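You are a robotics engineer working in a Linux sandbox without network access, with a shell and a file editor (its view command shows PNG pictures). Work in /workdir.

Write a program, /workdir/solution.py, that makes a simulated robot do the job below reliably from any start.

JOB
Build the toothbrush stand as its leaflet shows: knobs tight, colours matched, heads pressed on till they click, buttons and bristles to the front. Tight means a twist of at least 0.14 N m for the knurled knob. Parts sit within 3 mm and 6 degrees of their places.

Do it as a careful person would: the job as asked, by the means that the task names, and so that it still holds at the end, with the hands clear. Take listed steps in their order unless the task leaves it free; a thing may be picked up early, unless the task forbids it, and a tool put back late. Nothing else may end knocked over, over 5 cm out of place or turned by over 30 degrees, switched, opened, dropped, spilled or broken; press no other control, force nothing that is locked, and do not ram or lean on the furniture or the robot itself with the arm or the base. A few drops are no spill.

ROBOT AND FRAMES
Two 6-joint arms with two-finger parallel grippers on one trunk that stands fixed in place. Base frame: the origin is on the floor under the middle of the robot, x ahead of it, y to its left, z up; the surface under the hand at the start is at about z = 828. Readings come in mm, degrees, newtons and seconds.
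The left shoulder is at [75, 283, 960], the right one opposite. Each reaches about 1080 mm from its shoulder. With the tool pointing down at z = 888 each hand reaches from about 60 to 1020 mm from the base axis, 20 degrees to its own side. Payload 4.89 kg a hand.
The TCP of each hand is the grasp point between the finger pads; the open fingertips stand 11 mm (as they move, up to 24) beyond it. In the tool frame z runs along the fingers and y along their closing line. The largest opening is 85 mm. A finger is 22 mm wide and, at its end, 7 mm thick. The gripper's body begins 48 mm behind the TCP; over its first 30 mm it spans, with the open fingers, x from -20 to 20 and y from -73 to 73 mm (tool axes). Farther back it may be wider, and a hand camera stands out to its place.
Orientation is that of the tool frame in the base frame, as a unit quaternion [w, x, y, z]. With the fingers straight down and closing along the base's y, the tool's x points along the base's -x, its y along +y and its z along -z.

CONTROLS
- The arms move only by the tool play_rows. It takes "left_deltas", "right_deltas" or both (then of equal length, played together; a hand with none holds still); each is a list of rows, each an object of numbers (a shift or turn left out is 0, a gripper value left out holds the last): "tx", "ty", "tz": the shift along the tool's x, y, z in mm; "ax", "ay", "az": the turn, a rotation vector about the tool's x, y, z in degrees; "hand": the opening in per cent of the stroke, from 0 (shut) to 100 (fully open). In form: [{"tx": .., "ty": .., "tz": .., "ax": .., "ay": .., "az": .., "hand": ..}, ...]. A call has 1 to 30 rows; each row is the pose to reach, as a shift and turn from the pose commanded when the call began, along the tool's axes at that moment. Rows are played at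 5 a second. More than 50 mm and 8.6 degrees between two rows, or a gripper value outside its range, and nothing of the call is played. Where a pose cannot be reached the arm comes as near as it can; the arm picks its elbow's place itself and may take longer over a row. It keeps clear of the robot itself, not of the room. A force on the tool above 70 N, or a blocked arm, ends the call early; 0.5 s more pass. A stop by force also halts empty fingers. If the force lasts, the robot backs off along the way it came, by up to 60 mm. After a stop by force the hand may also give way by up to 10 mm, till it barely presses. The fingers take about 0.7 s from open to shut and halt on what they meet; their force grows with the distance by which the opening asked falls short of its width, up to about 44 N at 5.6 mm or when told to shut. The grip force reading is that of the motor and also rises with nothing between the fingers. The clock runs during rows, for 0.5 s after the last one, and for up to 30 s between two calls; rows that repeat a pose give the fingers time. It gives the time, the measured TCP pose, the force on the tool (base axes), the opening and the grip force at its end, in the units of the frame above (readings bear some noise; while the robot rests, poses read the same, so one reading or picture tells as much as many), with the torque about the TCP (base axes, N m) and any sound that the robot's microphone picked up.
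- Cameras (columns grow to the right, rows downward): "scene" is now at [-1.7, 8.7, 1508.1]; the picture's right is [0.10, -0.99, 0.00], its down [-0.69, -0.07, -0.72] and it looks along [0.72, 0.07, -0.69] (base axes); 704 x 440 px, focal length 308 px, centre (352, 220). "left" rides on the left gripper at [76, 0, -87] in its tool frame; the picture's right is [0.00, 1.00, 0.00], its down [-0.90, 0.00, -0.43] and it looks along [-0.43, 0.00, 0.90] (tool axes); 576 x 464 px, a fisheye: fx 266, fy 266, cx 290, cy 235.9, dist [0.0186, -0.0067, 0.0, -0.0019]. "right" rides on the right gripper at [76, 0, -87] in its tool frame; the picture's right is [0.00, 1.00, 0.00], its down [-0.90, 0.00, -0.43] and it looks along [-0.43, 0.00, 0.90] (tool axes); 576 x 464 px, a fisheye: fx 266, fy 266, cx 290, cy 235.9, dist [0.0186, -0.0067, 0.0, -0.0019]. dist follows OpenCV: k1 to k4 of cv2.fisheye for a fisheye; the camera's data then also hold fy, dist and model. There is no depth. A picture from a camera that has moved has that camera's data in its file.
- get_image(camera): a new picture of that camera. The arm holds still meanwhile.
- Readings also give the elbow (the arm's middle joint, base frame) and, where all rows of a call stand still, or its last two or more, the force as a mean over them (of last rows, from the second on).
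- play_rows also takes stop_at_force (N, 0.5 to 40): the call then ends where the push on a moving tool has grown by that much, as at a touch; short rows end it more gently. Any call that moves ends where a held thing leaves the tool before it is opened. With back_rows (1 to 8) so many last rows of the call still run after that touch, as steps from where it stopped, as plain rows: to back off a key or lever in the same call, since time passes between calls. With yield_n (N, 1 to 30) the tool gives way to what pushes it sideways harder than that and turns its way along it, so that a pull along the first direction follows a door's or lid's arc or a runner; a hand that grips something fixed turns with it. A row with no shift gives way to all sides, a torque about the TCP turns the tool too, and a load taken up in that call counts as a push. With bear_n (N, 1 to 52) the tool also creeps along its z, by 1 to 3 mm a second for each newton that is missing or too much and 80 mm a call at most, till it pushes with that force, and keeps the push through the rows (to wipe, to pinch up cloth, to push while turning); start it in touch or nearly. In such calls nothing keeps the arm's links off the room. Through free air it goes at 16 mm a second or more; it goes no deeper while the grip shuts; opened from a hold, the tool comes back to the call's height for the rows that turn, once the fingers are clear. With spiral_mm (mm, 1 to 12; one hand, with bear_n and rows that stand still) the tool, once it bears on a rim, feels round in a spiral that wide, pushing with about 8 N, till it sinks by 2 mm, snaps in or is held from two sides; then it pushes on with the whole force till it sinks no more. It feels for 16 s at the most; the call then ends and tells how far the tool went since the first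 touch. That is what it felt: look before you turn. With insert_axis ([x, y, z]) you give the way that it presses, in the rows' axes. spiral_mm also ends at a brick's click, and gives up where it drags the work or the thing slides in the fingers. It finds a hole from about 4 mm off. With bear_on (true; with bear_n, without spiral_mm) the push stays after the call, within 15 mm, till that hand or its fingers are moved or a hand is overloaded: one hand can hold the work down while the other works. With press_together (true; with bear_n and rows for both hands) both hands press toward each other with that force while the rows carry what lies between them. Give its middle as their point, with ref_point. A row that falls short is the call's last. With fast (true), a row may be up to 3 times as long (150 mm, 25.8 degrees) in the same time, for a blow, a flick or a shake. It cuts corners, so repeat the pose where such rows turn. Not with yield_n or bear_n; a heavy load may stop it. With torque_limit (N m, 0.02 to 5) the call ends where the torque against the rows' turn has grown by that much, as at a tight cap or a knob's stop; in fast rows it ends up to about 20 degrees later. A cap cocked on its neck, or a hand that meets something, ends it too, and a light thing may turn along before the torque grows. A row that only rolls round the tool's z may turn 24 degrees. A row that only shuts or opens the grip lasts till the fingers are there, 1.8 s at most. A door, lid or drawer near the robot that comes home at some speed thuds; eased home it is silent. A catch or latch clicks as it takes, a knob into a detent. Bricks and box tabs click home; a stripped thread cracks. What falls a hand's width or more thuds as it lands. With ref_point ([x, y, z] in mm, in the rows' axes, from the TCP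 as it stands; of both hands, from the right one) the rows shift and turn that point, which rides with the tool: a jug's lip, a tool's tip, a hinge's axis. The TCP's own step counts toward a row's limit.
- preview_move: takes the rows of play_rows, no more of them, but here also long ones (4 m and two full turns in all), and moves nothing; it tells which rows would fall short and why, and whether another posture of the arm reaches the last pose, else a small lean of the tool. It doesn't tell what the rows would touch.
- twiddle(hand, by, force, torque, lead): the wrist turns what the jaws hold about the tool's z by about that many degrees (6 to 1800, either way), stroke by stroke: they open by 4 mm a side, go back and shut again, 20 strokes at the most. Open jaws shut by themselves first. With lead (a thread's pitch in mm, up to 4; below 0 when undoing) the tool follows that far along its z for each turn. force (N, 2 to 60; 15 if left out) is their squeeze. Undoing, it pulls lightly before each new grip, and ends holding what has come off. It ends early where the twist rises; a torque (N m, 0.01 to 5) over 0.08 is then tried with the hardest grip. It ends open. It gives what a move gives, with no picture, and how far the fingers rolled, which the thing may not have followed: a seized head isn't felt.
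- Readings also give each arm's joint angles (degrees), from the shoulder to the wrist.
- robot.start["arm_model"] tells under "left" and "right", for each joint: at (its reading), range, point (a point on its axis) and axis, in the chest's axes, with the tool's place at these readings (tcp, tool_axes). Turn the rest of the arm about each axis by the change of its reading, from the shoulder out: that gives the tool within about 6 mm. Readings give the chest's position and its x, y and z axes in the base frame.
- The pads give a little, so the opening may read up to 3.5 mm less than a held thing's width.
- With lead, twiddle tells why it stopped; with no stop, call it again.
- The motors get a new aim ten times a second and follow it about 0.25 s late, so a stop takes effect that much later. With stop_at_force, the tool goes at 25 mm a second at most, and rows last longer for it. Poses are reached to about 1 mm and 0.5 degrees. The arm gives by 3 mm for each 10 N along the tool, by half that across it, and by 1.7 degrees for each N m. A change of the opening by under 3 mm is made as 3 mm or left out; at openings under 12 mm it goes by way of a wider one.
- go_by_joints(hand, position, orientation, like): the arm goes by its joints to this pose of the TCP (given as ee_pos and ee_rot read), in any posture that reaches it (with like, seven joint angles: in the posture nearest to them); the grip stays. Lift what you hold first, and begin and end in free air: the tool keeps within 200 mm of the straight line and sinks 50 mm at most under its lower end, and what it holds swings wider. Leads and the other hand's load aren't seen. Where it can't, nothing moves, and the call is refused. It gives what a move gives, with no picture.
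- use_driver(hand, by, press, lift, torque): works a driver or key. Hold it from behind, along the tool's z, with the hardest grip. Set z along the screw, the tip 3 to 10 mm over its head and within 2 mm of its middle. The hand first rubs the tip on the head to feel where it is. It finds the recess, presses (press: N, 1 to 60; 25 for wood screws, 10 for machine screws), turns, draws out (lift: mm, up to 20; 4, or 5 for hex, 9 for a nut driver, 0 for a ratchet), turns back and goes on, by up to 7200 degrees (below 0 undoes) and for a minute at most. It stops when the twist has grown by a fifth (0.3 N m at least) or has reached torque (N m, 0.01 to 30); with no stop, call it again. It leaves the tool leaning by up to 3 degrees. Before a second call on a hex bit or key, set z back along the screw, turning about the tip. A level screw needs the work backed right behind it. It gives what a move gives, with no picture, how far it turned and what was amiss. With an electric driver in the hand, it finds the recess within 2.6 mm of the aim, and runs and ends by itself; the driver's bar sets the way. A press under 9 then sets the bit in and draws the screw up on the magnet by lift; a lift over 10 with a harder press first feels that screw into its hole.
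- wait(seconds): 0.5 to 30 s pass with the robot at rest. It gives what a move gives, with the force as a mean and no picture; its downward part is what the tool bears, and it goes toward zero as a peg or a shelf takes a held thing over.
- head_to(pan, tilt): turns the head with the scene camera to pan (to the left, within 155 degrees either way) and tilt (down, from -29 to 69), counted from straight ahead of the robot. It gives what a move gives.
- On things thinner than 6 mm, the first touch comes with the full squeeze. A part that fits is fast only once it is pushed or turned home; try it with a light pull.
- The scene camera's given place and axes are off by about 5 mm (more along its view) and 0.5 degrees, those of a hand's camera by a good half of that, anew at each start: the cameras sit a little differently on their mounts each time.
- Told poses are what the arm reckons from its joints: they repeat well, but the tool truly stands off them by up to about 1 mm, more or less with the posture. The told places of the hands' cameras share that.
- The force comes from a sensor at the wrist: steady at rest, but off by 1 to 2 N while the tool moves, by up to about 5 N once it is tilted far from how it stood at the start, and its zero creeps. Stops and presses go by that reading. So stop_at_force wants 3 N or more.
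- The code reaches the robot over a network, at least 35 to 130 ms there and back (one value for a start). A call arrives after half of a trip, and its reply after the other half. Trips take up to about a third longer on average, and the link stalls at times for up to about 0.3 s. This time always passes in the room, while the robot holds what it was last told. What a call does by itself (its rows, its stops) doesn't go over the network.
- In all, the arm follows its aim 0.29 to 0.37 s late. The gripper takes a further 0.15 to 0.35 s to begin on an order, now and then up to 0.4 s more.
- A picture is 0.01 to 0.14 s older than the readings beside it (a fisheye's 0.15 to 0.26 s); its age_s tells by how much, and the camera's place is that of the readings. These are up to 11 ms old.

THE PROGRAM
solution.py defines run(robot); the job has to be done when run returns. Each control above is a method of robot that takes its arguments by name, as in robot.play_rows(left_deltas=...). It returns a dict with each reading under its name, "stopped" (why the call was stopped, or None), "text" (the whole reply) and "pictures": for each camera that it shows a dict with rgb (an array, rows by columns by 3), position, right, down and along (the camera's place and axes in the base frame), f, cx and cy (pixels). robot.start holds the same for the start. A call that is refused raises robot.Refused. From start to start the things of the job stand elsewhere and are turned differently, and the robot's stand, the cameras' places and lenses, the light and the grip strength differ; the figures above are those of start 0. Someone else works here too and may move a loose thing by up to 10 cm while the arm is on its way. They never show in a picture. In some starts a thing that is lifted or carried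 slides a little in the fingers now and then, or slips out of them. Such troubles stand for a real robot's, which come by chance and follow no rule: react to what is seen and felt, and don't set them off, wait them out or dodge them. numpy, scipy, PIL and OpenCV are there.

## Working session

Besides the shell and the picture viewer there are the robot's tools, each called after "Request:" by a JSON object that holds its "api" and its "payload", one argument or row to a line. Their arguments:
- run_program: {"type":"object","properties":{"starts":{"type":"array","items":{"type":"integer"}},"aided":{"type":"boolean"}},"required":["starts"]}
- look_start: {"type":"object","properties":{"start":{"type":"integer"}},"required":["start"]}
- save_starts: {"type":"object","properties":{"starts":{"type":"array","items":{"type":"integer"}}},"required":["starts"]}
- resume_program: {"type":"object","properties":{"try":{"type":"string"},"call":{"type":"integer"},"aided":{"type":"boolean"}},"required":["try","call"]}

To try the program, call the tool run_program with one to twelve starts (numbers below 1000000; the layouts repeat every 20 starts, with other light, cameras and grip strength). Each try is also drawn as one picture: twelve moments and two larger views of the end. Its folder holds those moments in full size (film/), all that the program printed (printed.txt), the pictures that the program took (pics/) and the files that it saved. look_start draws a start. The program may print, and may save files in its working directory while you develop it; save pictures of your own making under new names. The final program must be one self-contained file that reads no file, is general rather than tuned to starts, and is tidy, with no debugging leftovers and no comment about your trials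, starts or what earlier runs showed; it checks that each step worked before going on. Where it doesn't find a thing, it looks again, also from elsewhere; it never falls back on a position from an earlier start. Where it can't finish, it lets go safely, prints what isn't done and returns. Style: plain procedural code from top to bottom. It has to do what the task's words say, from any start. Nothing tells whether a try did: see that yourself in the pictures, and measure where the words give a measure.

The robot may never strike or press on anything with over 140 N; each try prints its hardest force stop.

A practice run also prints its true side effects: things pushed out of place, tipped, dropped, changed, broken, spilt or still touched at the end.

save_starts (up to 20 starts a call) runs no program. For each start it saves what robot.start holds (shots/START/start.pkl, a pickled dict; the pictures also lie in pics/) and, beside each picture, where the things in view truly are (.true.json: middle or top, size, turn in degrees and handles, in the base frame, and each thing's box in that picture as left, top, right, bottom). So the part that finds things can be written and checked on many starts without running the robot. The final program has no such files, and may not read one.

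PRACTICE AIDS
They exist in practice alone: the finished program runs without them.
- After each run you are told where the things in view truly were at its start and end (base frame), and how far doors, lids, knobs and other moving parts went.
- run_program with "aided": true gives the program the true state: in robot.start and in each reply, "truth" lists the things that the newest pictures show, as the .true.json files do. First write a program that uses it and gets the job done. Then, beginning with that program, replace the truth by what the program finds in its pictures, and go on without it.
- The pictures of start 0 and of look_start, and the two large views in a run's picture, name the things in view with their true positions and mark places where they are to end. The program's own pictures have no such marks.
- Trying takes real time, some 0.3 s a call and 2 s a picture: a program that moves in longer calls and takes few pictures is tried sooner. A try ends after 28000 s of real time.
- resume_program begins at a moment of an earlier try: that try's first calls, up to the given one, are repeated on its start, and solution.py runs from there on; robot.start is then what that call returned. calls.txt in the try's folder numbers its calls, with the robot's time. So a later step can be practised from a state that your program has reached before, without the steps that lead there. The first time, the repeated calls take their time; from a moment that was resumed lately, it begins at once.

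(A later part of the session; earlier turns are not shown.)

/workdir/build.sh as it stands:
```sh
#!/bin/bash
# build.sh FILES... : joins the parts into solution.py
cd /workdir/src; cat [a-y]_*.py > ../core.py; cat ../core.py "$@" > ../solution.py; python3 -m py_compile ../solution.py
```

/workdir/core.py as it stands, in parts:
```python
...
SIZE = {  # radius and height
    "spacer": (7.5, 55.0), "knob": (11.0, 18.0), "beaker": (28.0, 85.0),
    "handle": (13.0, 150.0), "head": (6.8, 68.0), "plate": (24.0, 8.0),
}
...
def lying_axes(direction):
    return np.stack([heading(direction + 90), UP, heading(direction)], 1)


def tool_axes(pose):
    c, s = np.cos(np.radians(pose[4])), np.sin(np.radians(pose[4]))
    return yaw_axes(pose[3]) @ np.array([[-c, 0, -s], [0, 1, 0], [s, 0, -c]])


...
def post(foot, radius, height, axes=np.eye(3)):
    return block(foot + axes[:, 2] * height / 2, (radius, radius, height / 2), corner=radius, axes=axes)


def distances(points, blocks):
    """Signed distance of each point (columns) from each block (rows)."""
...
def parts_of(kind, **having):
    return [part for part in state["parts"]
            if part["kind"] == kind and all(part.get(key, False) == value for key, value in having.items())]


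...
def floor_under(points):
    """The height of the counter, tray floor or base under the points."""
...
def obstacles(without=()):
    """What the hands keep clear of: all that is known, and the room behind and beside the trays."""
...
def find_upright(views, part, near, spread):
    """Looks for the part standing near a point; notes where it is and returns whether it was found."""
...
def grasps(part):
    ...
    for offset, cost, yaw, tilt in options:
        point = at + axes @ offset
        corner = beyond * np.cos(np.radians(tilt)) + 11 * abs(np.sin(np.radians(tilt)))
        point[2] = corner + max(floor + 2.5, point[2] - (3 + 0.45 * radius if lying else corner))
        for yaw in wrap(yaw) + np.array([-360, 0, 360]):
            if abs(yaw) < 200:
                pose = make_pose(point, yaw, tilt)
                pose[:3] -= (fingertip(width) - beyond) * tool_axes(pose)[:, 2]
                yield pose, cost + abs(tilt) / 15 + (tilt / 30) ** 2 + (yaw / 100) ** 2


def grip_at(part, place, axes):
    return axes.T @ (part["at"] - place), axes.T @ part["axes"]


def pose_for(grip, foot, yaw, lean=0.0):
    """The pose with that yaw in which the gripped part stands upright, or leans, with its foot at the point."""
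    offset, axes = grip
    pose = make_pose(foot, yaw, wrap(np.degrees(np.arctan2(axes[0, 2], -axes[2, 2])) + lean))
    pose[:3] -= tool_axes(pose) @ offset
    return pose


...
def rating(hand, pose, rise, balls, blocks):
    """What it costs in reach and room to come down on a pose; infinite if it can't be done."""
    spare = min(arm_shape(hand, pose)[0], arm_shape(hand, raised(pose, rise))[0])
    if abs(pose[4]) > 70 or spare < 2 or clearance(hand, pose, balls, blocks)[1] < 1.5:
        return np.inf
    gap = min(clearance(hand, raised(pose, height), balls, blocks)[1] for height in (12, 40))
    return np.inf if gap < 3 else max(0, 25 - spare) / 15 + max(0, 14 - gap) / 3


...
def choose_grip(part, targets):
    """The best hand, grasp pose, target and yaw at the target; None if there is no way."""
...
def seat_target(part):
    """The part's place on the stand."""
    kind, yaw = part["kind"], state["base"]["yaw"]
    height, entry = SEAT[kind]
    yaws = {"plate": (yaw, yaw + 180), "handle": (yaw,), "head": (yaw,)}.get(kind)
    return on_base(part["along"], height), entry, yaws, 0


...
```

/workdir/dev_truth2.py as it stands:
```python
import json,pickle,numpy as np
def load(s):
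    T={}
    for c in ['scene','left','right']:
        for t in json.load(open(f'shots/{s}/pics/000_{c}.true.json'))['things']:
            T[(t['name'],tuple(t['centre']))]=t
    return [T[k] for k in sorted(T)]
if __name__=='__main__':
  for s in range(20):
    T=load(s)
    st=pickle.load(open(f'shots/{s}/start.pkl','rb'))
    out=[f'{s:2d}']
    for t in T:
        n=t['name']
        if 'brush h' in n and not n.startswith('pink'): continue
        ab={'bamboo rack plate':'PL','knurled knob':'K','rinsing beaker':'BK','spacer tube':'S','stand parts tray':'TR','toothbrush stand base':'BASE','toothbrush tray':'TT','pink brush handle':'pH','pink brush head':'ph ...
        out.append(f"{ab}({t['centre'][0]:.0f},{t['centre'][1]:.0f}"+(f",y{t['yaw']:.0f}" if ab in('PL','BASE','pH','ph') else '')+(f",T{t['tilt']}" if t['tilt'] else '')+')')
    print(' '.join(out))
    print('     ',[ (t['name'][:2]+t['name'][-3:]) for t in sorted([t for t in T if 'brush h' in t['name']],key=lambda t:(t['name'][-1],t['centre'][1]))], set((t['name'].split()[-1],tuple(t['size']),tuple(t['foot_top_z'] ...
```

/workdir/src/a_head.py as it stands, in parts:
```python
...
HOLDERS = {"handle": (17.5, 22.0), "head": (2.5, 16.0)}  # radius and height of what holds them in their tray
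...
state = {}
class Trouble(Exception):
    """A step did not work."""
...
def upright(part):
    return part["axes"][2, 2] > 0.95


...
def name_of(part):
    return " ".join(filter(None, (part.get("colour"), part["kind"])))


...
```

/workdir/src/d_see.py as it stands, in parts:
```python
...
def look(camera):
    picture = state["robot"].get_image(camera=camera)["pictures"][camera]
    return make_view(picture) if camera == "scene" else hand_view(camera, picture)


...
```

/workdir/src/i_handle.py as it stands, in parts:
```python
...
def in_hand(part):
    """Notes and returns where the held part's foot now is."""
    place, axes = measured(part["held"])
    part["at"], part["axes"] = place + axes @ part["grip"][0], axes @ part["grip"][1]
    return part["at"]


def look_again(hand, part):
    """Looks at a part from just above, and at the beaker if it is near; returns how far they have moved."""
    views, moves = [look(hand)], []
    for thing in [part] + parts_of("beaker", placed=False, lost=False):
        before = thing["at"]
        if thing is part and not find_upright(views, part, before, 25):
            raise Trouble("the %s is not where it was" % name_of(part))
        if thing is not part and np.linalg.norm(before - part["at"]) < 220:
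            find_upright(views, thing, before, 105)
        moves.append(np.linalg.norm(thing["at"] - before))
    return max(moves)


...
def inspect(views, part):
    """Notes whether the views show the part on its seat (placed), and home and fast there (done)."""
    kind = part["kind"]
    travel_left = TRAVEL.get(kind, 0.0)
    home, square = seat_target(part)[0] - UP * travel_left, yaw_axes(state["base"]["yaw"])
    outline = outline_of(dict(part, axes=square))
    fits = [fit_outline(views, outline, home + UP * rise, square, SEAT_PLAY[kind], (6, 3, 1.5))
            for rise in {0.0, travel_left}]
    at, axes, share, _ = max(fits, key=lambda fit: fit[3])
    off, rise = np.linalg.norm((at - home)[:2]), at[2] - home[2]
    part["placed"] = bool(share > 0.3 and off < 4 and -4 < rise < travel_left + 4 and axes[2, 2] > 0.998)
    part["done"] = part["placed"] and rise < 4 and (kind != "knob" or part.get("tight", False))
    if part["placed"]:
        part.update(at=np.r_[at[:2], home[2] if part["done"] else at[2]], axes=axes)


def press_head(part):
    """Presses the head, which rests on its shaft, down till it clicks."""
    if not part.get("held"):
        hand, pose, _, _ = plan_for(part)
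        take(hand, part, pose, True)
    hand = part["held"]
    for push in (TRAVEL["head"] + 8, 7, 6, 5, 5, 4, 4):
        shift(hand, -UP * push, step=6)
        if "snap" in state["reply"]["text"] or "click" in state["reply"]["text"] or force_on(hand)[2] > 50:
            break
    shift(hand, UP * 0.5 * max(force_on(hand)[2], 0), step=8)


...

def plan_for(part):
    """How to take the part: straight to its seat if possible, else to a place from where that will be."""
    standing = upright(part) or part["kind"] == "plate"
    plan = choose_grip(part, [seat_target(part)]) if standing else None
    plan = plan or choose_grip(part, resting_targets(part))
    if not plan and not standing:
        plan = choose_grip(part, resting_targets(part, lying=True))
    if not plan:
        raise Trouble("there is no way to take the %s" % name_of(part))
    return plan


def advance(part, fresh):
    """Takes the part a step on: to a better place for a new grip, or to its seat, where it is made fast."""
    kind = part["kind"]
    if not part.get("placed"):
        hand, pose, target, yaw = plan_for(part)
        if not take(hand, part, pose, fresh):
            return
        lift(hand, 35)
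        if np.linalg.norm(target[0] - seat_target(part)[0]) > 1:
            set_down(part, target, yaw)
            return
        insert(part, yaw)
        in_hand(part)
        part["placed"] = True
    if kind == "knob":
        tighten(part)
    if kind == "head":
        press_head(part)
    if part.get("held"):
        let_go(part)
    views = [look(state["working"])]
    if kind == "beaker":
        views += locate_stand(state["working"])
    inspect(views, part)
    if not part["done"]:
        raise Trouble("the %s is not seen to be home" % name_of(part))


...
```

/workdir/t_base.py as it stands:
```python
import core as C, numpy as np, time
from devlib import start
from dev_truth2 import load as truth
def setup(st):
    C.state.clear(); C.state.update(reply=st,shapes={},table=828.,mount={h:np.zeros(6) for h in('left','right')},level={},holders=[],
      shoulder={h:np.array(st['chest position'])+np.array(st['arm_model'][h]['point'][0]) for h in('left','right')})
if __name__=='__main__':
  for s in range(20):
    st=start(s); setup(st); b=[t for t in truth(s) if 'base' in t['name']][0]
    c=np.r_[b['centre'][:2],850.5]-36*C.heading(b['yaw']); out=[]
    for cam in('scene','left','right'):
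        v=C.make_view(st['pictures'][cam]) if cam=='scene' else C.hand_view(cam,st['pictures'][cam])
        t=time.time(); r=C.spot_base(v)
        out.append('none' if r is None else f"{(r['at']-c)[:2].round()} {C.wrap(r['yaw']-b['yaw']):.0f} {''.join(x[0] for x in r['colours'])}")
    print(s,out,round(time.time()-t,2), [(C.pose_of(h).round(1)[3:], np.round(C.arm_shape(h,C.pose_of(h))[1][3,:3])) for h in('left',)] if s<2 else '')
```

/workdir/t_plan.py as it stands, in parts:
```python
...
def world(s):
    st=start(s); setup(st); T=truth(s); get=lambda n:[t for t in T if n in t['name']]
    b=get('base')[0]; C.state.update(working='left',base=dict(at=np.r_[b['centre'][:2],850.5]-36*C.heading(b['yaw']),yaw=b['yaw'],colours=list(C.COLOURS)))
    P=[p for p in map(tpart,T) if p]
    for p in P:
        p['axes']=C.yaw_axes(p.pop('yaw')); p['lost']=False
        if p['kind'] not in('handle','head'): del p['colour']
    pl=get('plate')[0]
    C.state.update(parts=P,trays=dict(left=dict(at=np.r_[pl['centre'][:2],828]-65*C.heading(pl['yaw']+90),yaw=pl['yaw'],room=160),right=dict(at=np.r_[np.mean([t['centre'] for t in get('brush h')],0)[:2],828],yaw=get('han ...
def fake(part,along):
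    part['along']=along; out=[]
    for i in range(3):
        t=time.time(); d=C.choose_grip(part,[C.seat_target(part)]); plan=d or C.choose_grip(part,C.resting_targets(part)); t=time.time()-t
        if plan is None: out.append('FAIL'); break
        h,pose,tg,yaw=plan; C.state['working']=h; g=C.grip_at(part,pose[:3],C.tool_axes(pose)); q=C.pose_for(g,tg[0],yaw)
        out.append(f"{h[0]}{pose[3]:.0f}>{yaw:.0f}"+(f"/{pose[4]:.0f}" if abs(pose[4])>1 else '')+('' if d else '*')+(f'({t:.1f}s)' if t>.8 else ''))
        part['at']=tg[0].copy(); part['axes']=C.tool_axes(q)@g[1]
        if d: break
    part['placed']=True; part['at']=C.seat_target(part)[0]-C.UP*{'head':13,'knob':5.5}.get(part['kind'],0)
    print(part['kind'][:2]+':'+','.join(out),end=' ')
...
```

```bash
cd /workdir && python3 - <<'EOF'
def sub(path, old, new, count=1):
    s=open(path).read(); assert old in s, (path, old[:60]); open(path,'w').write(s.replace(old,new,count))
p='src/i_handle.py'
sub(p,'''def plan_for(part):
    """How to take the part: straight to its seat if possible, else to a place from where that will be."""
    standing = upright(part) or part["kind"] == "plate"
    plan = choose_grip(part, [seat_target(part)]) if standing else None''','''def plan_for(part, seat):
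    """How to take the part: straight to its seat if possible, else to a place from where that will be."""
    standing = upright(part) or part["kind"] == "plate"
    plan = choose_grip(part, [seat]) if standing else None''')
sub(p,'hand, pose, _, _ = plan_for(part)','hand, pose, _, _ = plan_for(part, seat_target(part))')
sub(p,'''    kind = part["kind"]
    if not part.get("placed"):
        hand, pose, target, yaw = plan_for(part)''','''    kind, seat = part["kind"], seat_target(part)
    if not part.get("placed"):
        hand, pose, target, yaw = plan_for(part, seat)''')
sub(p,'if np.linalg.norm(target[0] - seat_target(part)[0]) > 1:','if target is not seat:')
sub(p,'''    views, moves = [look(hand)], []
    for thing in [part] + parts_of("beaker", placed=False, lost=False):
        before = thing["at"]
        if thing is part and not find_upright(views, part, before, 25):
            raise Trouble("the %s is not where it was" % name_of(part))
        if thing is not part and np.linalg.norm(before - part["at"]) < 220:
            find_upright(views, thing, before, 105)
        moves.append(np.linalg.norm(thing["at"] - before))
    return max(moves)
''','''    views, before = [look(hand)], part["at"]
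    if not find_upright(views, part, before, 25):
        raise Trouble("the %s is not where it was" % name_of(part))
    moved = np.linalg.norm(part["at"] - before)
    for beaker in parts_of("beaker", placed=False, lost=False):
        before = beaker["at"]
        if beaker is not part and np.linalg.norm(before - part["at"]) < 220 and find_upright(views, beaker, before, 105):
            moved = max(moved, np.linalg.norm(beaker["at"] - before))
    return moved
''')
s=open('src/dev.txt').read()
a=s.index("hook('measure_grip'")
s=s[:a]+'''hook('measure_grip',lambda r,v,p:say(' grip',r1(p['grip'][0]),true_of(p),fits(),f'v{len(KEPT)-1}'))
hook('follow_stand',lambda r,*a:say(' stand',r,r1(state['base']['at']),round(state['base']['yaw'],2),fits()))
hook('inspect',lambda r,v,p:say(' inspect',name_of(p),p['placed'],p['done'],r1(p['at']-seat_target(p)[0]),true_of(p),'z',round(LAST[0][2]-seat_target(p)[0][2],1),fits(),f'v{len(KEPT)-1}'))
hook('aim',lambda r,v,p:p['kind']=='head' and say(' aim',r1(r-seat_target(p)[0]),fits()))
hook('find_lying',lambda r,v,p,*a:say(' lying',name_of(p),r,r1(p.get('at',0)),r1(p['axes'][:,2],2) if r else '',true_of(p),fits(),f'v{len(KEPT)-1}'))
hook('examine',lambda r,p:say(' examined',r,true_of(p),r1(p['axes'][:,2],2)))
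hook('choose_grip',lambda r,p,t:say(' plan',r and (r[0],r1(r[1],0),round(r[3]),r1(r[2][0],0),r[2][3])))
hook('poise',lambda r,p,f,*a:say(' poise miss',r1(f-in_hand(p)),status(p['held'])))
hook('feel_down',lambda r,p,l,f:say(' down',f,'N left',round(r,1),status(p['held'])))
hook('take',lambda r,h,*a:say(' took',r,status(h)))
hook('roll',lambda r,h,by,**k:k and say('  roll',round(by),status(h),r[h+'_ft_torque'],r[h+'_gripper_force']))
hook('press_head',lambda r,p:say(' pressed',status(p['held'])))
hook('travel',lambda r,*a,**k:None)
_print=print
def print(*a,**k):
    if not k: say('PRINT',*a)
    _print(*a,**k)
_install=install
def install(part,along):
    state['DEVPART']=[p is part for p in state['parts']].index(True); say('INSTALL',name_of(part),along,f'cpu {_time.process_time():.0f}'); _install(part,along); dump()
_recover=recover
def recover(part): say('RECOVER',status(state['working'])); _recover(part)
_run=run
def run(robot):
    try: _run(robot); say('END')
    finally: dump()
'''
s=s.replace("hook('fit_outline',lambda r,*a,**k:FITS.append((r[2],r[3])))","LAST=[None]\nhook('fit_outline',lambda r,*a,**k:(FITS.append((r[2],r[3])),LAST.__setitem__(0,r[0])))")
s=s.replace("def say(*a): print(","def say(*a): _print(")
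open('src/dev.txt','w').write(s)
sub('t_plan.py',"    for p in P:\n","    for p in P:\n        p['last seen']=p['at']\n        if p['kind'] in C.HOLDERS: C.state['holders'].append(C.post(p['at'],*C.HOLDERS[p['kind']]))\n")
sub('t_plan.py',"part['placed']=True;","part['placed']=part['done']=True;")
EOF
./build.sh dev.txt && time python3 t_plan.py; grep -A8 "INSTALL beaker" runs/011_start4/out.txt | cut -c1-200
```

```text
0 sp:l-70>-30/10 sp:l-33>-30 pl:l86>94 kn:l-4>0 kn:l-4>0 ha:r-28>-26 ha:r-58>-56 ha:r-58>-56 ha:r-58>-56 he:r2>4/-10 he:r2>4 he:r2>4 he:r2>4 be:l28>75 
1 sp:l4>0 sp:l54>30 pl:l93>82 kn:l3>0 kn:l7>0 ha:r44>37/-10 ha:r59>52 ha:r59>52 ha:r59>52 he:r-1>-8/-10 he:r-1>-8 he:r-1>-8 he:r-1>-8 be:l25>60 
2 sp:l46>30/-20 sp:l28>15/-10 pl:l-88>-88 kn:l2>0 kn:l62>30 ha:r43>47/-10 ha:r58>62/-10 ha:r73>77/-10 ha:r-62>-58 he:r-2>2/-20 he:r-2>2/-20 he:r-2>2/-10 he:r-2>2/-10 be:l-32>-60/-10 
3 sp:l-50>-30/10 sp:l-3>0 pl:l94>80 kn:l19>15 kn:l4>0 ha:r41>35/-10 ha:r56>50 ha:r56>50 ha:r56>50 he:l-4>-10 he:r-4>-10/-10 he:r-4>-10 he:r-4>-10 be:l32>60 
4 sp:l28>15/-10 sp:l33>-30/-20 pl:l88>83/10 kn:l5>0 kn:l-27>-30/-20 ha:r62>53/-20 ha:r77>68/-20 ha:r77>68/-10 ha:r62>53 he:r2>-7/-30 he:r2>-7/-20 he:r2>-7/-10 he:r2>-7/-10 be:r22>60/-20 
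5 sp:l33>30 sp:l0>0 pl:l93>80 kn:l15>15 kn:l63>30 ha:r-120>50/-10(0.8s) ha:r-90>80/-10 ha:r-90>80 ha:r-90>80 he:r0>170/20 he:r0>170/10 he:r0>170 he:r0>170 be:l-32>-75 
6 sp:l6>0 sp:l-77>-30 pl:l90>61 kn:l0>0 kn:l0>0 ha:r-77>76 ha:r-77>76 ha:r-77>76 ha:r-77>76 he:r-2>151/10 he:r-2>151 he:r-2>151 he:r-2>151 be:l21>30 
7 sp:l-76>-30 sp:l13>15 pl:l87>85 kn:l5>0 kn:l1>0 ha:r31>25 ha:r61>55 ha:r61>55 ha:r61>55 he:r1>-5 he:r1>-5 he:r1>-5 he:r1>-5 be:r23>60 
8 sp:l-77>-30 sp:l-13>-15 pl:l-85>-87 kn:l5>0 kn:l5>0 ha:r24>33 ha:r54>63 ha:r54>63 ha:r54>63 he:r-6>3 he:r-6>3 he:r-6>3 he:r-6>3 be:r-59>-60/10(0.9s) 
9 sp:l7>0 sp:l1>0 pl:l90>89 kn:l15>15 kn:l-60>-30 ha:r-29>-31 ha:r61>59 ha:r61>59 ha:r-59>-61 he:r1>-1/-10 he:r1>-1 he:r1>-1 he:r1>-1 be:l21>60 
10 sp:l56>30/-20 sp:l0>0 pl:l90>90 kn:l0>0 kn:l0>0 ha:r40>45/-10 ha:r70>75/-10 ha:r55>60 ha:r55>60 he:l-5>0/-10 he:r-5>0/-10 he:r-5>0 he:r-5>0 be:l25>60 
11 sp:l-62>-30/10 sp:l4>0/-10 pl:l86>88 kn:l11>15 kn:l-4>0/-10 ha:r45>43/-10 ha:r60>58 ha:r60>58 ha:r60>58 he:r0>-2/-10 he:r0>-2/-10 he:r0>-2 he:r0>-2 be:r26>60/-20 
12 sp:l84>30 sp:l3>0 pl:l-94>-84 kn:l-4>0 kn:l-4>0 ha:r30>36 ha:r-60>-54 ha:r-60>-54 ha:r-60>-54 he:r0>6 he:r0>6 he:r0>6 he:r0>6 be:r31>75 
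13 sp:l7>0 sp:l-20>-15 pl:l-90>-86 kn:l0>0 kn:l0>0 ha:r56>64/-20 ha:r71>79/-20 ha:r56>64/-10 ha:r71>79/-10 he:l-4>4 he:l-4>4/-20 he:l-4>4 he:l-4>4/-10 be:l18>75 
14 sp:l3>0 sp:l8>0 pl:l88>79 kn:l13>15 kn:l-6>0 ha:r30>19 ha:r60>49 ha:r60>49 ha:r60>49 he:r0>-11/-10 he:r0>-11 he:r0>-11 he:r0>-11 be:l28>60 
15 sp:l-74>-30 sp:l5>0 pl:l86>93 kn:l-4>0 kn:l-4>0 ha:r-30>-27 ha:r-60>-57 ha:r-60>-57 ha:r-60>-57 he:r0>3 he:r0>3 he:r0>3 he:r0>3 be:l26>75 
16 sp:l44>30/-20 sp:l30>30 pl:l-92>-87 kn:l13>15 kn:l-17>-15 ha:r45>48/-10 ha:r-60>-57 ha:r-60>-57 ha:r-60>-57 he:r0>3/-10 he:r0>3/-10 he:r0>3 he:r0>3 be:l28>75 
17 sp:l21>15 sp:l-4>0 pl:l-99>-52 kn:l5>0 kn:l-7>0 ha:r81>-67 ha:r81>-67 ha:r81>-67 ha:r81>-67 he:r-174>38 he:r6>-142 he:r6>-142 he:r6>-142 be:l-27>-30 
18 sp:l31>30/-10 sp:l-17>-30/-10 pl:l-95>-80 kn:l-5>0 kn:l-20>-30/-10 ha:r87>-80 ha:r87>-80 ha:r87>-80 ha:r87>-80 he:r-3>190 he:l-3>-170 he:r-183>10 he:r-3>0*,r180>10 be:r-20>-60 
19 sp:l0>0 sp:l4>0 pl:l-86>-89 kn:l64>30/10 kn:l-11>-15 ha:r57>61/-20 ha:r72>76/-20 ha:r72>76/-10 ha:r57>61 he:l-3>1/-10 he:r-3>1/-20 he:l-3>1 he:r-3>1/-10 be:l31>60 
 877.6 INSTALL beaker 159.0 cpu 20
 877.6  plan ('right', [780.0, 156.0, 904.0, 30.0, -20.0], 60, [826.0, -190.0, 850.0])
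 881.5  find beaker True [782.9, 156.6, 831.5] err [1.9, -0.4, -0.0] yaw -82.0 lean 0.0/0 0.66(50) v74
 888.9  took True [781.7, 156.3, 939.2, 30.0, -19.7] F=[-0.7, -0.2, -0.2] op=56.1
 894.5  stand False [845.9, -32.4, 850.0] -97.08 0.00(0)
 894.5 RECOVER [825.2, -191.9, 939.7, 59.8, -20.3] F=[-1.1, -0.4, -1.8] op=56.1
 903.0  down 4 N left 11.9 [702.7, -10.3, 900.1, 30.4, -20.2] F=[-1.1, -0.3, 0.4] op=56.1
 906.3  plan ('right', [704.0, -9.0, 901.0, 30.0, 0.0], 60, [826.0, -190.0, 850.0])
 908.3  find beaker True [703.5, -10.7, 827.5] err [0.5, -0.7, -0.0] yaw -81.5 lean 0.0/0 0.45(34) v76
real	0m38.906s
user	0m38.034s
sys	0m0.203s
```

```bash
cd /workdir && cat > lint.py <<'EOF'
import ast,builtins,sys,symtable
src=open(sys.argv[1] if len(sys.argv)>1 else 'core.py').read()
top=symtable.symtable(src,'f','exec'); G={s.get_name() for s in top.get_symbols() if s.is_assigned() or s.is_imported() or s.is_namespace()}
used=set()
def walk(t):
    for s in t.get_symbols():
        n=s.get_name()
        if s.is_global() and s.is_referenced():
            used.add(n)
            if n not in G and not hasattr(builtins,n): print('undefined',n,'in',t.get_name())
        if t.get_type()=='function' and s.is_local() and not s.is_parameter() and not s.is_referenced() and n!='_' and not any(n in [x.get_name() for x in c.get_symbols()] for c in t.get_children()): print('unused local',n,'in',t.get_name())
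        if t.get_type()=='function' and s.is_local() and n in G: print('shadows',n,'in',t.get_name())
    for c in t.get_children(): walk(c)
walk(top); print('unused globals',G-used-{'run'})
print('long lines',[i+1 for i,l in enumerate(src.split('\n')) if len(l)>125])
EOF
python3 lint.py
cat > t_lp.py <<'EOF'
import core as C, numpy as np, time, sys
from t_plan import world
rng=np.random.default_rng(1)
for kind in ('spacer','knob','inv','handle','head','beaker'):
    res=[]
    for i in range(14):
        s=int(rng.integers(20)); world(s); k='knob' if kind=='inv' else kind; part=C.parts_of(k)[0]; part['along']={'spacer':-106,'knob':106,'beaker':159}.get(k,22.5)
        r,L=C.SIZE[k]
        while True:
            m=np.r_[rng.uniform(600,880),rng.uniform(-450,400),0]; m[2]=C.floor_under(m)+r
            ax=C.lying_axes(rng.uniform(0,360)) if kind!='inv' else np.diag([1.,-1,-1])
            if kind=='inv': m[2]+=L/2-r
            part.update(at=m-ax[:,2]*L/2,axes=ax)
            pts=part['at']+np.outer(np.linspace(0,1,8),ax[:,2])*L+C.UP*1
            if (C.distances(pts,C.obstacles([part]))).min()>min(r,L/2 if kind=='inv' else 99)-.5 or kind=='inv' and C.distances(m[None],C.obstacles([part])).min()>8.5: break
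        out=[]; t=time.time()
        for step in range(4):
            seat=C.seat_target(part)
            try: h,pose,tg,yaw=C.plan_for(part,seat)
            except C.Trouble: out.append('FAIL@%d,%d'%tuple(m[:2])); break
            C.state['working']=h; g=C.grip_at(part,pose[:3],C.tool_axes(pose)); q=C.pose_for(g,tg[0],yaw,tg[3])
            if tg is seat: out.append('ok'); break
            out.append(f"{h[0]}{pose[3]:.0f}/{pose[4]:.0f}>{yaw:.0f}/{q[4]:.0f}"+('L' if tg[3] else ''))
            part['at']=tg[0]-C.UP*(4 if tg[3] else 0); part['axes']=C.tool_axes(q)@g[1]
        res.append(','.join(out)+(f'({time.time()-t:.0f}s)' if time.time()-t>3 else ''))
    print(kind,' | '.join(res))
EOF
time python3 t_lp.py
```

```text
shadows angle in heading
shadows angle in wrap
shadows radius in arm_shape
shadows roll in arm_shape
unused local elbow in arm_shape
shadows radius in gripper_shape
unused local y in gripper_shape
unused local z in gripper_shape
shadows radius in post
shadows shift in make_row
shadows first in play_poses
unused local place in play_poses
unused local axes in play_poses
unused local start in spaced
unused local leg in spaced
unused local height in travel
shadows radius in project
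shadows angle in project
shadows radius in cover
shadows radius in circle
shadows play in fit_outline
shadows radius in arc
shadows radius in outline_of
unused local coloured in spot_base
shadows radius in part_blocks
shadows radius in load_shape
unused local outside in spot_tray
unused local other in spot_plate
shadows block in ruled_out
shadows play in find_upright
shadows radius in spot_lying
unused local ways in spot_lying
unused local outward in end_darkness
unused local points in end_darkness
unused local around in end_darkness
shadows angle in facing
shadows first in face_by_row
unused local ends in locate_stand
unused local height in grasps
shadows radius in grasps
unused local length in grasps
shadows radius in clear_height
unused local left in resting_targets
unused local right in resting_targets
unused local outline in inspect
unused local blocks in room_to_turn
unused local point in room_to_turn
unused local balls in room_to_turn
unused globals set()
long lines [947, 1005]
spacer l10/25>15/-65,ok | l-61/-25>60/65,ok | FAIL@712,-277 | FAIL@774,210 | FAIL@742,-15 | r-52/-5>-30/-5L,r-30/25>-30/-65,ok | l99/25>30/-65,ok | FAIL@788,331 | l23/-35>-105/-35L,l75/-25>45/65,ok | l64/25>30/-65,ok | l-28/-25>60/65,ok | l-43/-25>-30/65,ok | l-48/-5>-45/-5L,l-45/25>-30/-65,ok(3s) | FAIL@668,-231
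knob l59/-25>105/65,ok | r-58/35>-30/-55,ok | FAIL@630,-277 | l-30/-5>-30/-5L,r150/-25>105/65,ok(4s) | FAIL@712,-199 | l68/35>30/-55,ok | FAIL@664,265 | r51/5>30/5L,r30/-25>-90/65,ok | FAIL@738,375 | l75/5>30/5L,l-150/-25>-90/65,ok(4s) | FAIL@673,271 | FAIL@825,85 | l-46/-25>-90/65,ok | FAIL@757,-120
inv FAIL@768,-205 | l0/-35>15/55L,l15/-25>-75/65,ok | l0/-35>-60/55L,l-60/-25>-90/65,ok | FAIL@742,-327 | FAIL@677,-335 | r90/-35>90/55L,r90/-25>90/65,ok | l-90/-35>-90/55L,l-90/-25>-90/65,ok | l0/-35>-15/55L,l-15/-25>60/65,ok | l0/-35>45/55L,l45/-25>60/65,ok | l30/-35>30/55L,l30/-25>60/65,ok | FAIL@674,-204 | l30/-35>60/55L,l60/-25>75/65,ok(3s) | r60/-35>90/55L,r90/-25>105/65,ok | l30/-35>45/55L,l45/-25>60/65,ok
handle l59/-15>60/-15L,l60/25>30/-65,ok(4s) | FAIL@606,-394 | FAIL@865,-153 | FAIL@618,-308 | l90/25>30/-65,ok | l21/25>15/-65,ok | l-71/-25>-60/65,ok | r63/-25>-30/65,ok | l-36/-25>45/65,ok | l82/-25>60/65,ok | r-47/25>-30/-65,ok | l27/-25>30/65,ok | l-70/25>-30/-65,ok | l-71/25>-30/-65,ok
head FAIL@717,-224 | l-150/-25>-105/65,ok | l-62/-25>-90/65,ok | l-10/-25>45/65,ok | l-61/-25>60/65,ok | l47/-15>-15/-15L,l-15/35>-15/-55,ok | l-23/35>-15/-55,ok | l63/-25>60/65,ok | r26/-5>15/-5L,r15/35>15/-55,ok | l46/-5>45/-5L,l45/35>30/-55,ok | FAIL@741,340 | r103/-25>90/65,ok | r-48/35>-30/-55,ok | l-101/-25>-90/65,ok
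beaker l-75/25>-30/-65,ok | FAIL@873,-137 | l72/-5>75/-5L,l75/25>30/-65,ok(3s) | l-51/-25>45/65,ok | FAIL@816,149 | l-75/25>-30/-65,ok | l32/-25>45/65,ok | FAIL@825,64 | l81/-25>45/65,ok | FAIL@656,100 | r-22/-25>-45/65,ok | FAIL@613,-241 | r-89/25>-30/-65,ok | l36/-25>30/65,ok
real	1m42.331s
user	1m41.781s
sys	0m0.210s
```

```bash
cd /workdir && python3 - <<'EOF'
def sub(path, old, new, count=1):
    s=open(path).read(); assert old in s, (path, old[:60]); open(path,'w').write(s.replace(old,new,count))
p='src/h_plan.py'
sub(p,'cost + abs(tilt) / 15 + (tilt / 30) ** 2 + (yaw / 100) ** 2','cost + (not lying) * abs(tilt) / 15 + (yaw / 100) ** 2')
sub(p,'max(0, 25 - spare) / 15 + max(0, 14 - gap) / 3','max(0, 25 - spare) / 15 + max(0, 14 - gap) / 3 + (pose[4] / 42) ** 2')
sub(p,'"""What it costs in reach and room to come down','"""What it costs in reach, room and tilt to come down')
EOF
./build.sh dev.txt && python3 t_plan.py 2 4 5 8 13 18; awk 'length>125' core.py
```

```text
2 sp:l46>30/-20 sp:l28>15/-10 pl:l-88>-88 kn:l2>0 kn:l62>30 ha:r43>47/-10 ha:r58>62/-10 ha:r73>77/-10 ha:r-62>-58 he:r-2>2/-20 he:r-2>2/-20 he:r-2>2/-10 he:r-2>2/-10 be:l-32>-60/-10 
4 sp:l28>15/-10 sp:l33>-30/-20 pl:l88>83/10 kn:l5>0 kn:l-27>-30/-20 ha:r62>53/-20 ha:r77>68/-20 ha:r77>68/-10 ha:r62>53 he:r2>-7/-30 he:r2>-7/-20 he:r2>-7/-10 he:r2>-7/-10 be:r22>60/-20 
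5 sp:l33>30 sp:l0>0 pl:l93>80 kn:l15>15 kn:l63>30 ha:r-120>50/-10 ha:r-90>80/-10 ha:r-90>80 ha:r-90>80 he:r0>170/20 he:r0>170/10 he:r0>170 he:r0>170 be:l-32>-75 
8 sp:l-77>-30 sp:l-13>-15 pl:l-85>-87 kn:l5>0 kn:l5>0 ha:r24>33 ha:r54>63 ha:r54>63 ha:r54>63 he:r-6>3 he:r-6>3 he:r-6>3 he:r-6>3 be:r31>75 
13 sp:l7>0 sp:l-20>-15 pl:l-90>-86 kn:l0>0 kn:l0>0 ha:r56>64/-20 ha:r71>79/-20 ha:r56>64/-10 ha:r71>79/-10 he:l-4>4 he:l-4>4/-20 he:l-4>4 he:l-4>4/-10 be:l18>75 
18 sp:l31>30/-10 sp:l-17>-30/-10 pl:l-95>-80 kn:l-5>0 kn:l-20>-30/-10 ha:r87>-80 ha:r87>-80 ha:r87>-80 ha:r87>-80 he:r-3>190 he:l-3>-170 he:r-183>10 he:r-3>0*,r180>10 be:r-20>-60 
            probes += [(inside, height - length / 2, side * 0.5 * radius), (outside, height - length / 2, side * (radius + 5))]
        mark = sample(view, grid, "grey") * (1 - sample(view, grid, part["colour"])) if handle else sample(view, grid, "bristle")
```

Request:
{"api": "run_program", "payload": {
  "starts": [2,5,13,18],
  "aided": true
}}

```text
start 2: the program crashed; ended at 6 s after 3 calls; force stops 0; side effects: none; picture: runs/012_start2/film.png
truly, at the start (base frame, mm): toothbrush stand base middle [778.0, 24.0, 876.0], turned -88.0 degrees; spacer tube middle [696.0, 456.0, 859.0], turned -92.0 degrees; spacer tube middle [777.0, 463.0, 859.0], turned -164.0 degrees; bamboo rack plate middle [835.0, 358.0, 850.0], turned -88.0 degrees; rinsing beaker middle [713.0, 313.0, 874.0], turned -47.0 degrees; blue brush handle middle [810.0, -336.0, 907.0], turned -92.0 degrees; pink brush handle middle [813.0, -212.0, 907.0], turned -92.0 degrees; green brush handle middle [808.0, -398.0, 907.0], turned -92.0 degrees; orange brush handle middle [812.0, -274.0, 907.0], turned -92.0 degrees; knurled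 knob middle [714.0, 383.0, 841.0], turned -88.0 degrees; knurled knob middle [769.0, 385.0, 841.0], turned -88.0 degrees; blue brush head middle [715.0, -271.0, 866.0], turned -92.0 degrees; pink brush head middle [711.0, -395.0, 866.0], turned -92.0 degrees; green brush head middle [717.0, -209.0, 866.0], turned -92.0 degrees; orange brush head middle [713.0, -333.0, 866.0], turned -92.0 degrees; toothbrush tray middle [761.0, -304.0, 841.0], turned -92.0 degrees
truly, at the end (base frame, mm): toothbrush stand base middle [778.0, 24.0, 876.0], turned -88.0 degrees; spacer tube middle [696.0, 456.0, 859.0], turned -92.0 degrees; spacer tube middle [777.0, 463.0, 859.0], turned -164.0 degrees; bamboo rack plate middle [835.0, 358.0, 850.0], turned -88.0 degrees; rinsing beaker middle [713.0, 313.0, 874.0], turned -47.0 degrees; blue brush handle middle [810.0, -336.0, 907.0], turned -92.0 degrees; pink brush handle middle [813.0, -212.0, 907.0], turned -92.0 degrees; green brush handle middle [808.0, -398.0, 907.0], turned -92.0 degrees; orange brush handle middle [812.0, -274.0, 907.0], turned -92.0 degrees; knurled knob middle [714.0, 383.0, 841.0], turned -88.0 degrees; knurled knob middle [769.0, 385.0, 841.0], turned -88.0 degrees; blue brush head middle [715.0, -271.0, 866.0], turned -92.0 degrees; pink brush head middle [711.0, -395.0, 866.0], turned -92.0 degrees; green brush head middle [717.0, -209.0, 866.0], turned -92.0 degrees; orange brush head middle [713.0, -333.0, 866.0], turned -92.0 degrees; reading glasses middle [960.0, 100.0, 849.0], turned -78.0 degrees
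Traceback (most recent call last):
  File "solution.py", line 1768, in run
    try: _run(robot); say('END')
         ~~~~^^^^^^^
  File "solution.py", line 1698, in run
    stage()
    ~~~~~^^
  File "solution.py", line 1668, in build
    survey()
    ~~~~~~^^
  File "solution.py", line 1089, in survey
    calibrate("right")
    ~~~~~~~~~^^^^^^^^^
  File "solution.py", line 1042, in calibrate
    views = look_around(hand, on_base(0), CALIBRATION_LOOKS[:1])
  File "solution.py", line 775, in look_around
    views.append(look(hand))
                 ~~~~^^^^^^
  File "solution.py", line 1715, in look
    tag='/'.join(f.function for f in inspect.stack(0)[1:3]),part=state.get('DEVPART'),parts=pickle.loads(pickle.dumps(state['parts'])),base=dict(state.get('base',{})))
                                     ^^^^^^^^^^^^^
AttributeError: 'function' object has no attribute 'stack'

start 5: the program crashed; ended at 5 s after 3 calls; force stops 0; side effects: none; picture: runs/012_start5/film.png
truly, at the start (base frame, mm): toothbrush stand base middle [764.0, 83.0, 876.0], turned 80.0 degrees; spacer tube middle [689.0, 491.0, 859.0], turned -87.0 degrees; spacer tube middle [758.0, 470.0, 859.0], turned 120.0 degrees; bamboo rack plate middle [813.0, 408.0, 850.0], turned -87.0 degrees; rinsing beaker middle [694.0, 362.0, 874.0], turned 88.0 degrees; blue brush handle middle [814.0, -271.0, 907.0], turned -90.0 degrees; pink brush handle middle [814.0, -147.0, 907.0], turned -90.0 degrees; green brush handle middle [814.0, -333.0, 907.0], turned -90.0 degrees; orange brush handle middle [814.0, -209.0, 907.0], turned -90.0 degrees; knurled knob middle [692.0, 431.0, 841.0], turned -87.0 degrees; knurled knob middle [739.0, 429.0, 841.0], turned -105.0 degrees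; blue brush head middle [717.0, -209.0, 866.0], turned -90.0 degrees; pink brush head middle [717.0, -333.0, 866.0], turned -90.0 degrees; green brush head middle [717.0, -147.0, 866.0], turned -90.0 degrees; orange brush head middle [717.0, -271.0, 866.0], turned -90.0 degrees; stand parts tray middle [748.0, 404.0, 837.0], turned -87.0 degrees
truly, at the end (base frame, mm): toothbrush stand base middle [764.0, 83.0, 876.0], turned 80.0 degrees; spacer tube middle [689.0, 491.0, 859.0], turned -87.0 degrees; spacer tube middle [758.0, 470.0, 859.0], turned 120.0 degrees; bamboo rack plate middle [813.0, 408.0, 850.0], turned -87.0 degrees; rinsing beaker middle [694.0, 362.0, 874.0], turned 88.0 degrees; blue brush handle middle [814.0, -271.0, 907.0], turned -90.0 degrees; pink brush handle middle [814.0, -147.0, 907.0], turned -90.0 degrees; green brush handle middle [814.0, -333.0, 907.0], turned -90.0 degrees; orange brush handle middle [814.0, -209.0, 907.0], turned -90.0 degrees; knurled knob middle [692.0, 431.0, 841.0], turned -87.0 degrees; knurled knob middle [739.0, 429.0, 841.0], turned -105.0 degrees; blue brush head middle [717.0, -209.0, 866.0], turned -90.0 degrees; pink brush head middle [717.0, -333.0, 866.0], turned -90.0 degrees; green brush head middle [717.0, -147.0, 866.0], turned -90.0 degrees; orange brush head middle [717.0, -271.0, 866.0], turned -90.0 degrees; silver ring middle [930.0, 10.0, 832.0], turned -90.0 degrees
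Traceback (most recent call last):
  File "solution.py", line 1768, in run
    try: _run(robot); say('END')
         ~~~~^^^^^^^
  File "solution.py", line 1698, in run
    stage()
    ~~~~~^^
  File "solution.py", line 1668, in build
    survey()
    ~~~~~~^^
  File "solution.py", line 1089, in survey
    calibrate("right")
    ~~~~~~~~~^^^^^^^^^
  File "solution.py", line 1042, in calibrate
    views = look_around(hand, on_base(0), CALIBRATION_LOOKS[:1])
  File "solution.py", line 775, in look_around
    views.append(look(hand))
                 ~~~~^^^^^^
  File "solution.py", line 1715, in look
    tag='/'.join(f.function for f in inspect.stack(0)[1:3]),part=state.get('DEVPART'),parts=pickle.loads(pickle.dumps(state['parts'])),base=dict(state.get('base',{})))
                                     ^^^^^^^^^^^^^
AttributeError: 'function' object has no attribute 'stack'

start 13: the program crashed; ended at 5 s after 3 calls; force stops 0; side effects: none; picture: runs/012_start13/film.png
truly, at the start (base frame, mm): toothbrush stand base middle [738.0, 121.0, 876.0], turned -86.0 degrees; spacer tube middle [647.0, 439.0, 859.0], turned 85.0 degrees; spacer tube middle [632.0, 546.0, 860.0], turned 157.0 degrees; bamboo rack plate middle [795.0, 460.0, 850.0], turned -90.0 degrees; rinsing beaker middle [690.0, 365.0, 874.0], turned -132.0 degrees; blue brush handle middle [748.0, -241.0, 907.0], turned -94.0 degrees; pink brush handle middle [756.0, -117.0, 907.0], turned -94.0 degrees; green brush handle middle [745.0, -303.0, 907.0], turned -94.0 degrees; orange brush handle middle [752.0, -179.0, 907.0], turned -94.0 degrees; knurled knob middle [675.0, 490.0, 841.0], turned -90.0 degrees; knurled knob middle [730.0, 490.0, 841.0], turned -90.0 degrees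; blue brush head middle [656.0, -173.0, 866.0], turned -94.0 degrees; pink brush head middle [648.0, -297.0, 866.0], turned -94.0 degrees; green brush head middle [659.0, -111.0, 866.0], turned -94.0 degrees; orange brush head middle [652.0, -235.0, 866.0], turned -94.0 degrees; toothbrush tray middle [700.0, -207.0, 841.0], turned -94.0 degrees
truly, at the end (base frame, mm): toothbrush stand base middle [738.0, 121.0, 876.0], turned -86.0 degrees; spacer tube middle [647.0, 439.0, 859.0], turned 85.0 degrees; spacer tube middle [632.0, 546.0, 860.0], turned 157.0 degrees; bamboo rack plate middle [795.0, 460.0, 850.0], turned -90.0 degrees; rinsing beaker middle [690.0, 365.0, 874.0], turned -132.0 degrees; blue brush handle middle [748.0, -241.0, 907.0], turned -94.0 degrees; pink brush handle middle [756.0, -117.0, 907.0], turned -94.0 degrees; green brush handle middle [745.0, -303.0, 907.0], turned -94.0 degrees; orange brush handle middle [752.0, -179.0, 907.0], turned -94.0 degrees; knurled knob middle [675.0, 490.0, 841.0], turned -90.0 degrees; knurled knob middle [730.0, 490.0, 841.0], turned -90.0 degrees; blue brush head middle [656.0, -173.0, 866.0], turned -94.0 degrees; pink brush head middle [648.0, -297.0, 866.0], turned -94.0 degrees; green brush head middle [659.0, -111.0, 866.0], turned -94.0 degrees; orange brush head middle [652.0, -235.0, 866.0], turned -94.0 degrees; silver ring middle [880.0, 60.0, 832.0], turned -90.0 degrees
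Traceback (most recent call last):
  File "solution.py", line 1768, in run
    try: _run(robot); say('END')
         ~~~~^^^^^^^
  File "solution.py", line 1698, in run
    stage()
    ~~~~~^^
  File "solution.py", line 1668, in build
    survey()
    ~~~~~~^^
  File "solution.py", line 1089, in survey
    calibrate("right")
    ~~~~~~~~~^^^^^^^^^
  File "solution.py", line 1042, in calibrate
    views = look_around(hand, on_base(0), CALIBRATION_LOOKS[:1])
  File "solution.py", line 775, in look_around
    views.append(look(hand))
                 ~~~~^^^^^^
  File "solution.py", line 1715, in look
    tag='/'.join(f.function for f in inspect.stack(0)[1:3]),part=state.get('DEVPART'),parts=pickle.loads(pickle.dumps(state['parts'])),base=dict(state.get('base',{})))
                                     ^^^^^^^^^^^^^
AttributeError: 'function' object has no attribute 'stack'

start 18: the program crashed; ended at 6 s after 3 calls; force stops 0; side effects: none; picture: runs/012_start18/film.png
truly, at the start (base frame, mm): toothbrush stand base middle [729.0, -23.0, 876.0], turned 100.0 degrees; spacer tube middle [639.0, 404.0, 859.0], turned -44.0 degrees; spacer tube middle [681.0, 366.0, 859.0], turned 43.0 degrees; bamboo rack plate middle [730.0, 296.0, 850.0], turned -95.0 degrees; rinsing beaker middle [617.0, 245.0, 874.0], turned -50.0 degrees; blue brush handle middle [710.0, -376.0, 907.0], turned -93.0 degrees; pink brush handle middle [717.0, -252.0, 907.0], turned -93.0 degrees; green brush handle middle [706.0, -438.0, 907.0], turned -93.0 degrees; orange brush handle middle [713.0, -314.0, 907.0], turned -93.0 degrees; knurled knob middle [613.0, 336.0, 841.0], turned -95.0 degrees; knurled knob middle [668.0, 332.0, 841.0], turned -95.0 degrees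; blue brush head middle [616.0, -308.0, 866.0], turned -93.0 degrees; pink brush head middle [609.0, -432.0, 866.0], turned -93.0 degrees; green brush head middle [620.0, -246.0, 866.0], turned -93.0 degrees; orange brush head middle [613.0, -370.0, 866.0], turned -93.0 degrees; stand parts tray middle [665.0, 302.0, 837.0], turned -95.0 degrees
truly, at the end (base frame, mm): toothbrush stand base middle [729.0, -23.0, 876.0], turned 100.0 degrees; spacer tube middle [639.0, 404.0, 859.0], turned -44.0 degrees; spacer tube middle [681.0, 366.0, 859.0], turned 43.0 degrees; bamboo rack plate middle [730.0, 296.0, 850.0], turned -95.0 degrees; rinsing beaker middle [617.0, 245.0, 874.0], turned -50.0 degrees; blue brush handle middle [710.0, -376.0, 907.0], turned -93.0 degrees; pink brush handle middle [717.0, -252.0, 907.0], turned -93.0 degrees; green brush handle middle [706.0, -438.0, 907.0], turned -93.0 degrees; orange brush handle middle [713.0, -314.0, 907.0], turned -93.0 degrees; knurled knob middle [613.0, 336.0, 841.0], turned -95.0 degrees; knurled knob middle [668.0, 332.0, 841.0], turned -95.0 degrees; blue brush head middle [616.0, -308.0, 866.0], turned -93.0 degrees; pink brush head middle [609.0, -432.0, 866.0], turned -93.0 degrees; green brush head middle [620.0, -246.0, 866.0], turned -93.0 degrees; orange brush head middle [613.0, -370.0, 866.0], turned -93.0 degrees; silver ring middle [830.0, -90.0, 832.0], turned -90.0 degrees
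Traceback (most recent call last):
  File "solution.py", line 1768, in run
    try: _run(robot); say('END')
         ~~~~^^^^^^^
  File "solution.py", line 1698, in run
    stage()
    ~~~~~^^
  File "solution.py", line 1668, in build
    survey()
    ~~~~~~^^
  File "solution.py", line 1089, in survey
    calibrate("right")
    ~~~~~~~~~^^^^^^^^^
  File "solution.py", line 1042, in calibrate
    views = look_around(hand, on_base(0), CALIBRATION_LOOKS[:1])
  File "solution.py", line 775, in look_around
    views.append(look(hand))
                 ~~~~^^^^^^
  File "solution.py", line 1715, in look
    tag='/'.join(f.function for f in inspect.stack(0)[1:3]),part=state.get('DEVPART'),parts=pickle.loads(pickle.dumps(state['parts'])),base=dict(state.get('base',{})))
                                     ^^^^^^^^^^^^^
AttributeError: 'function' object has no attribute 'stack'
```

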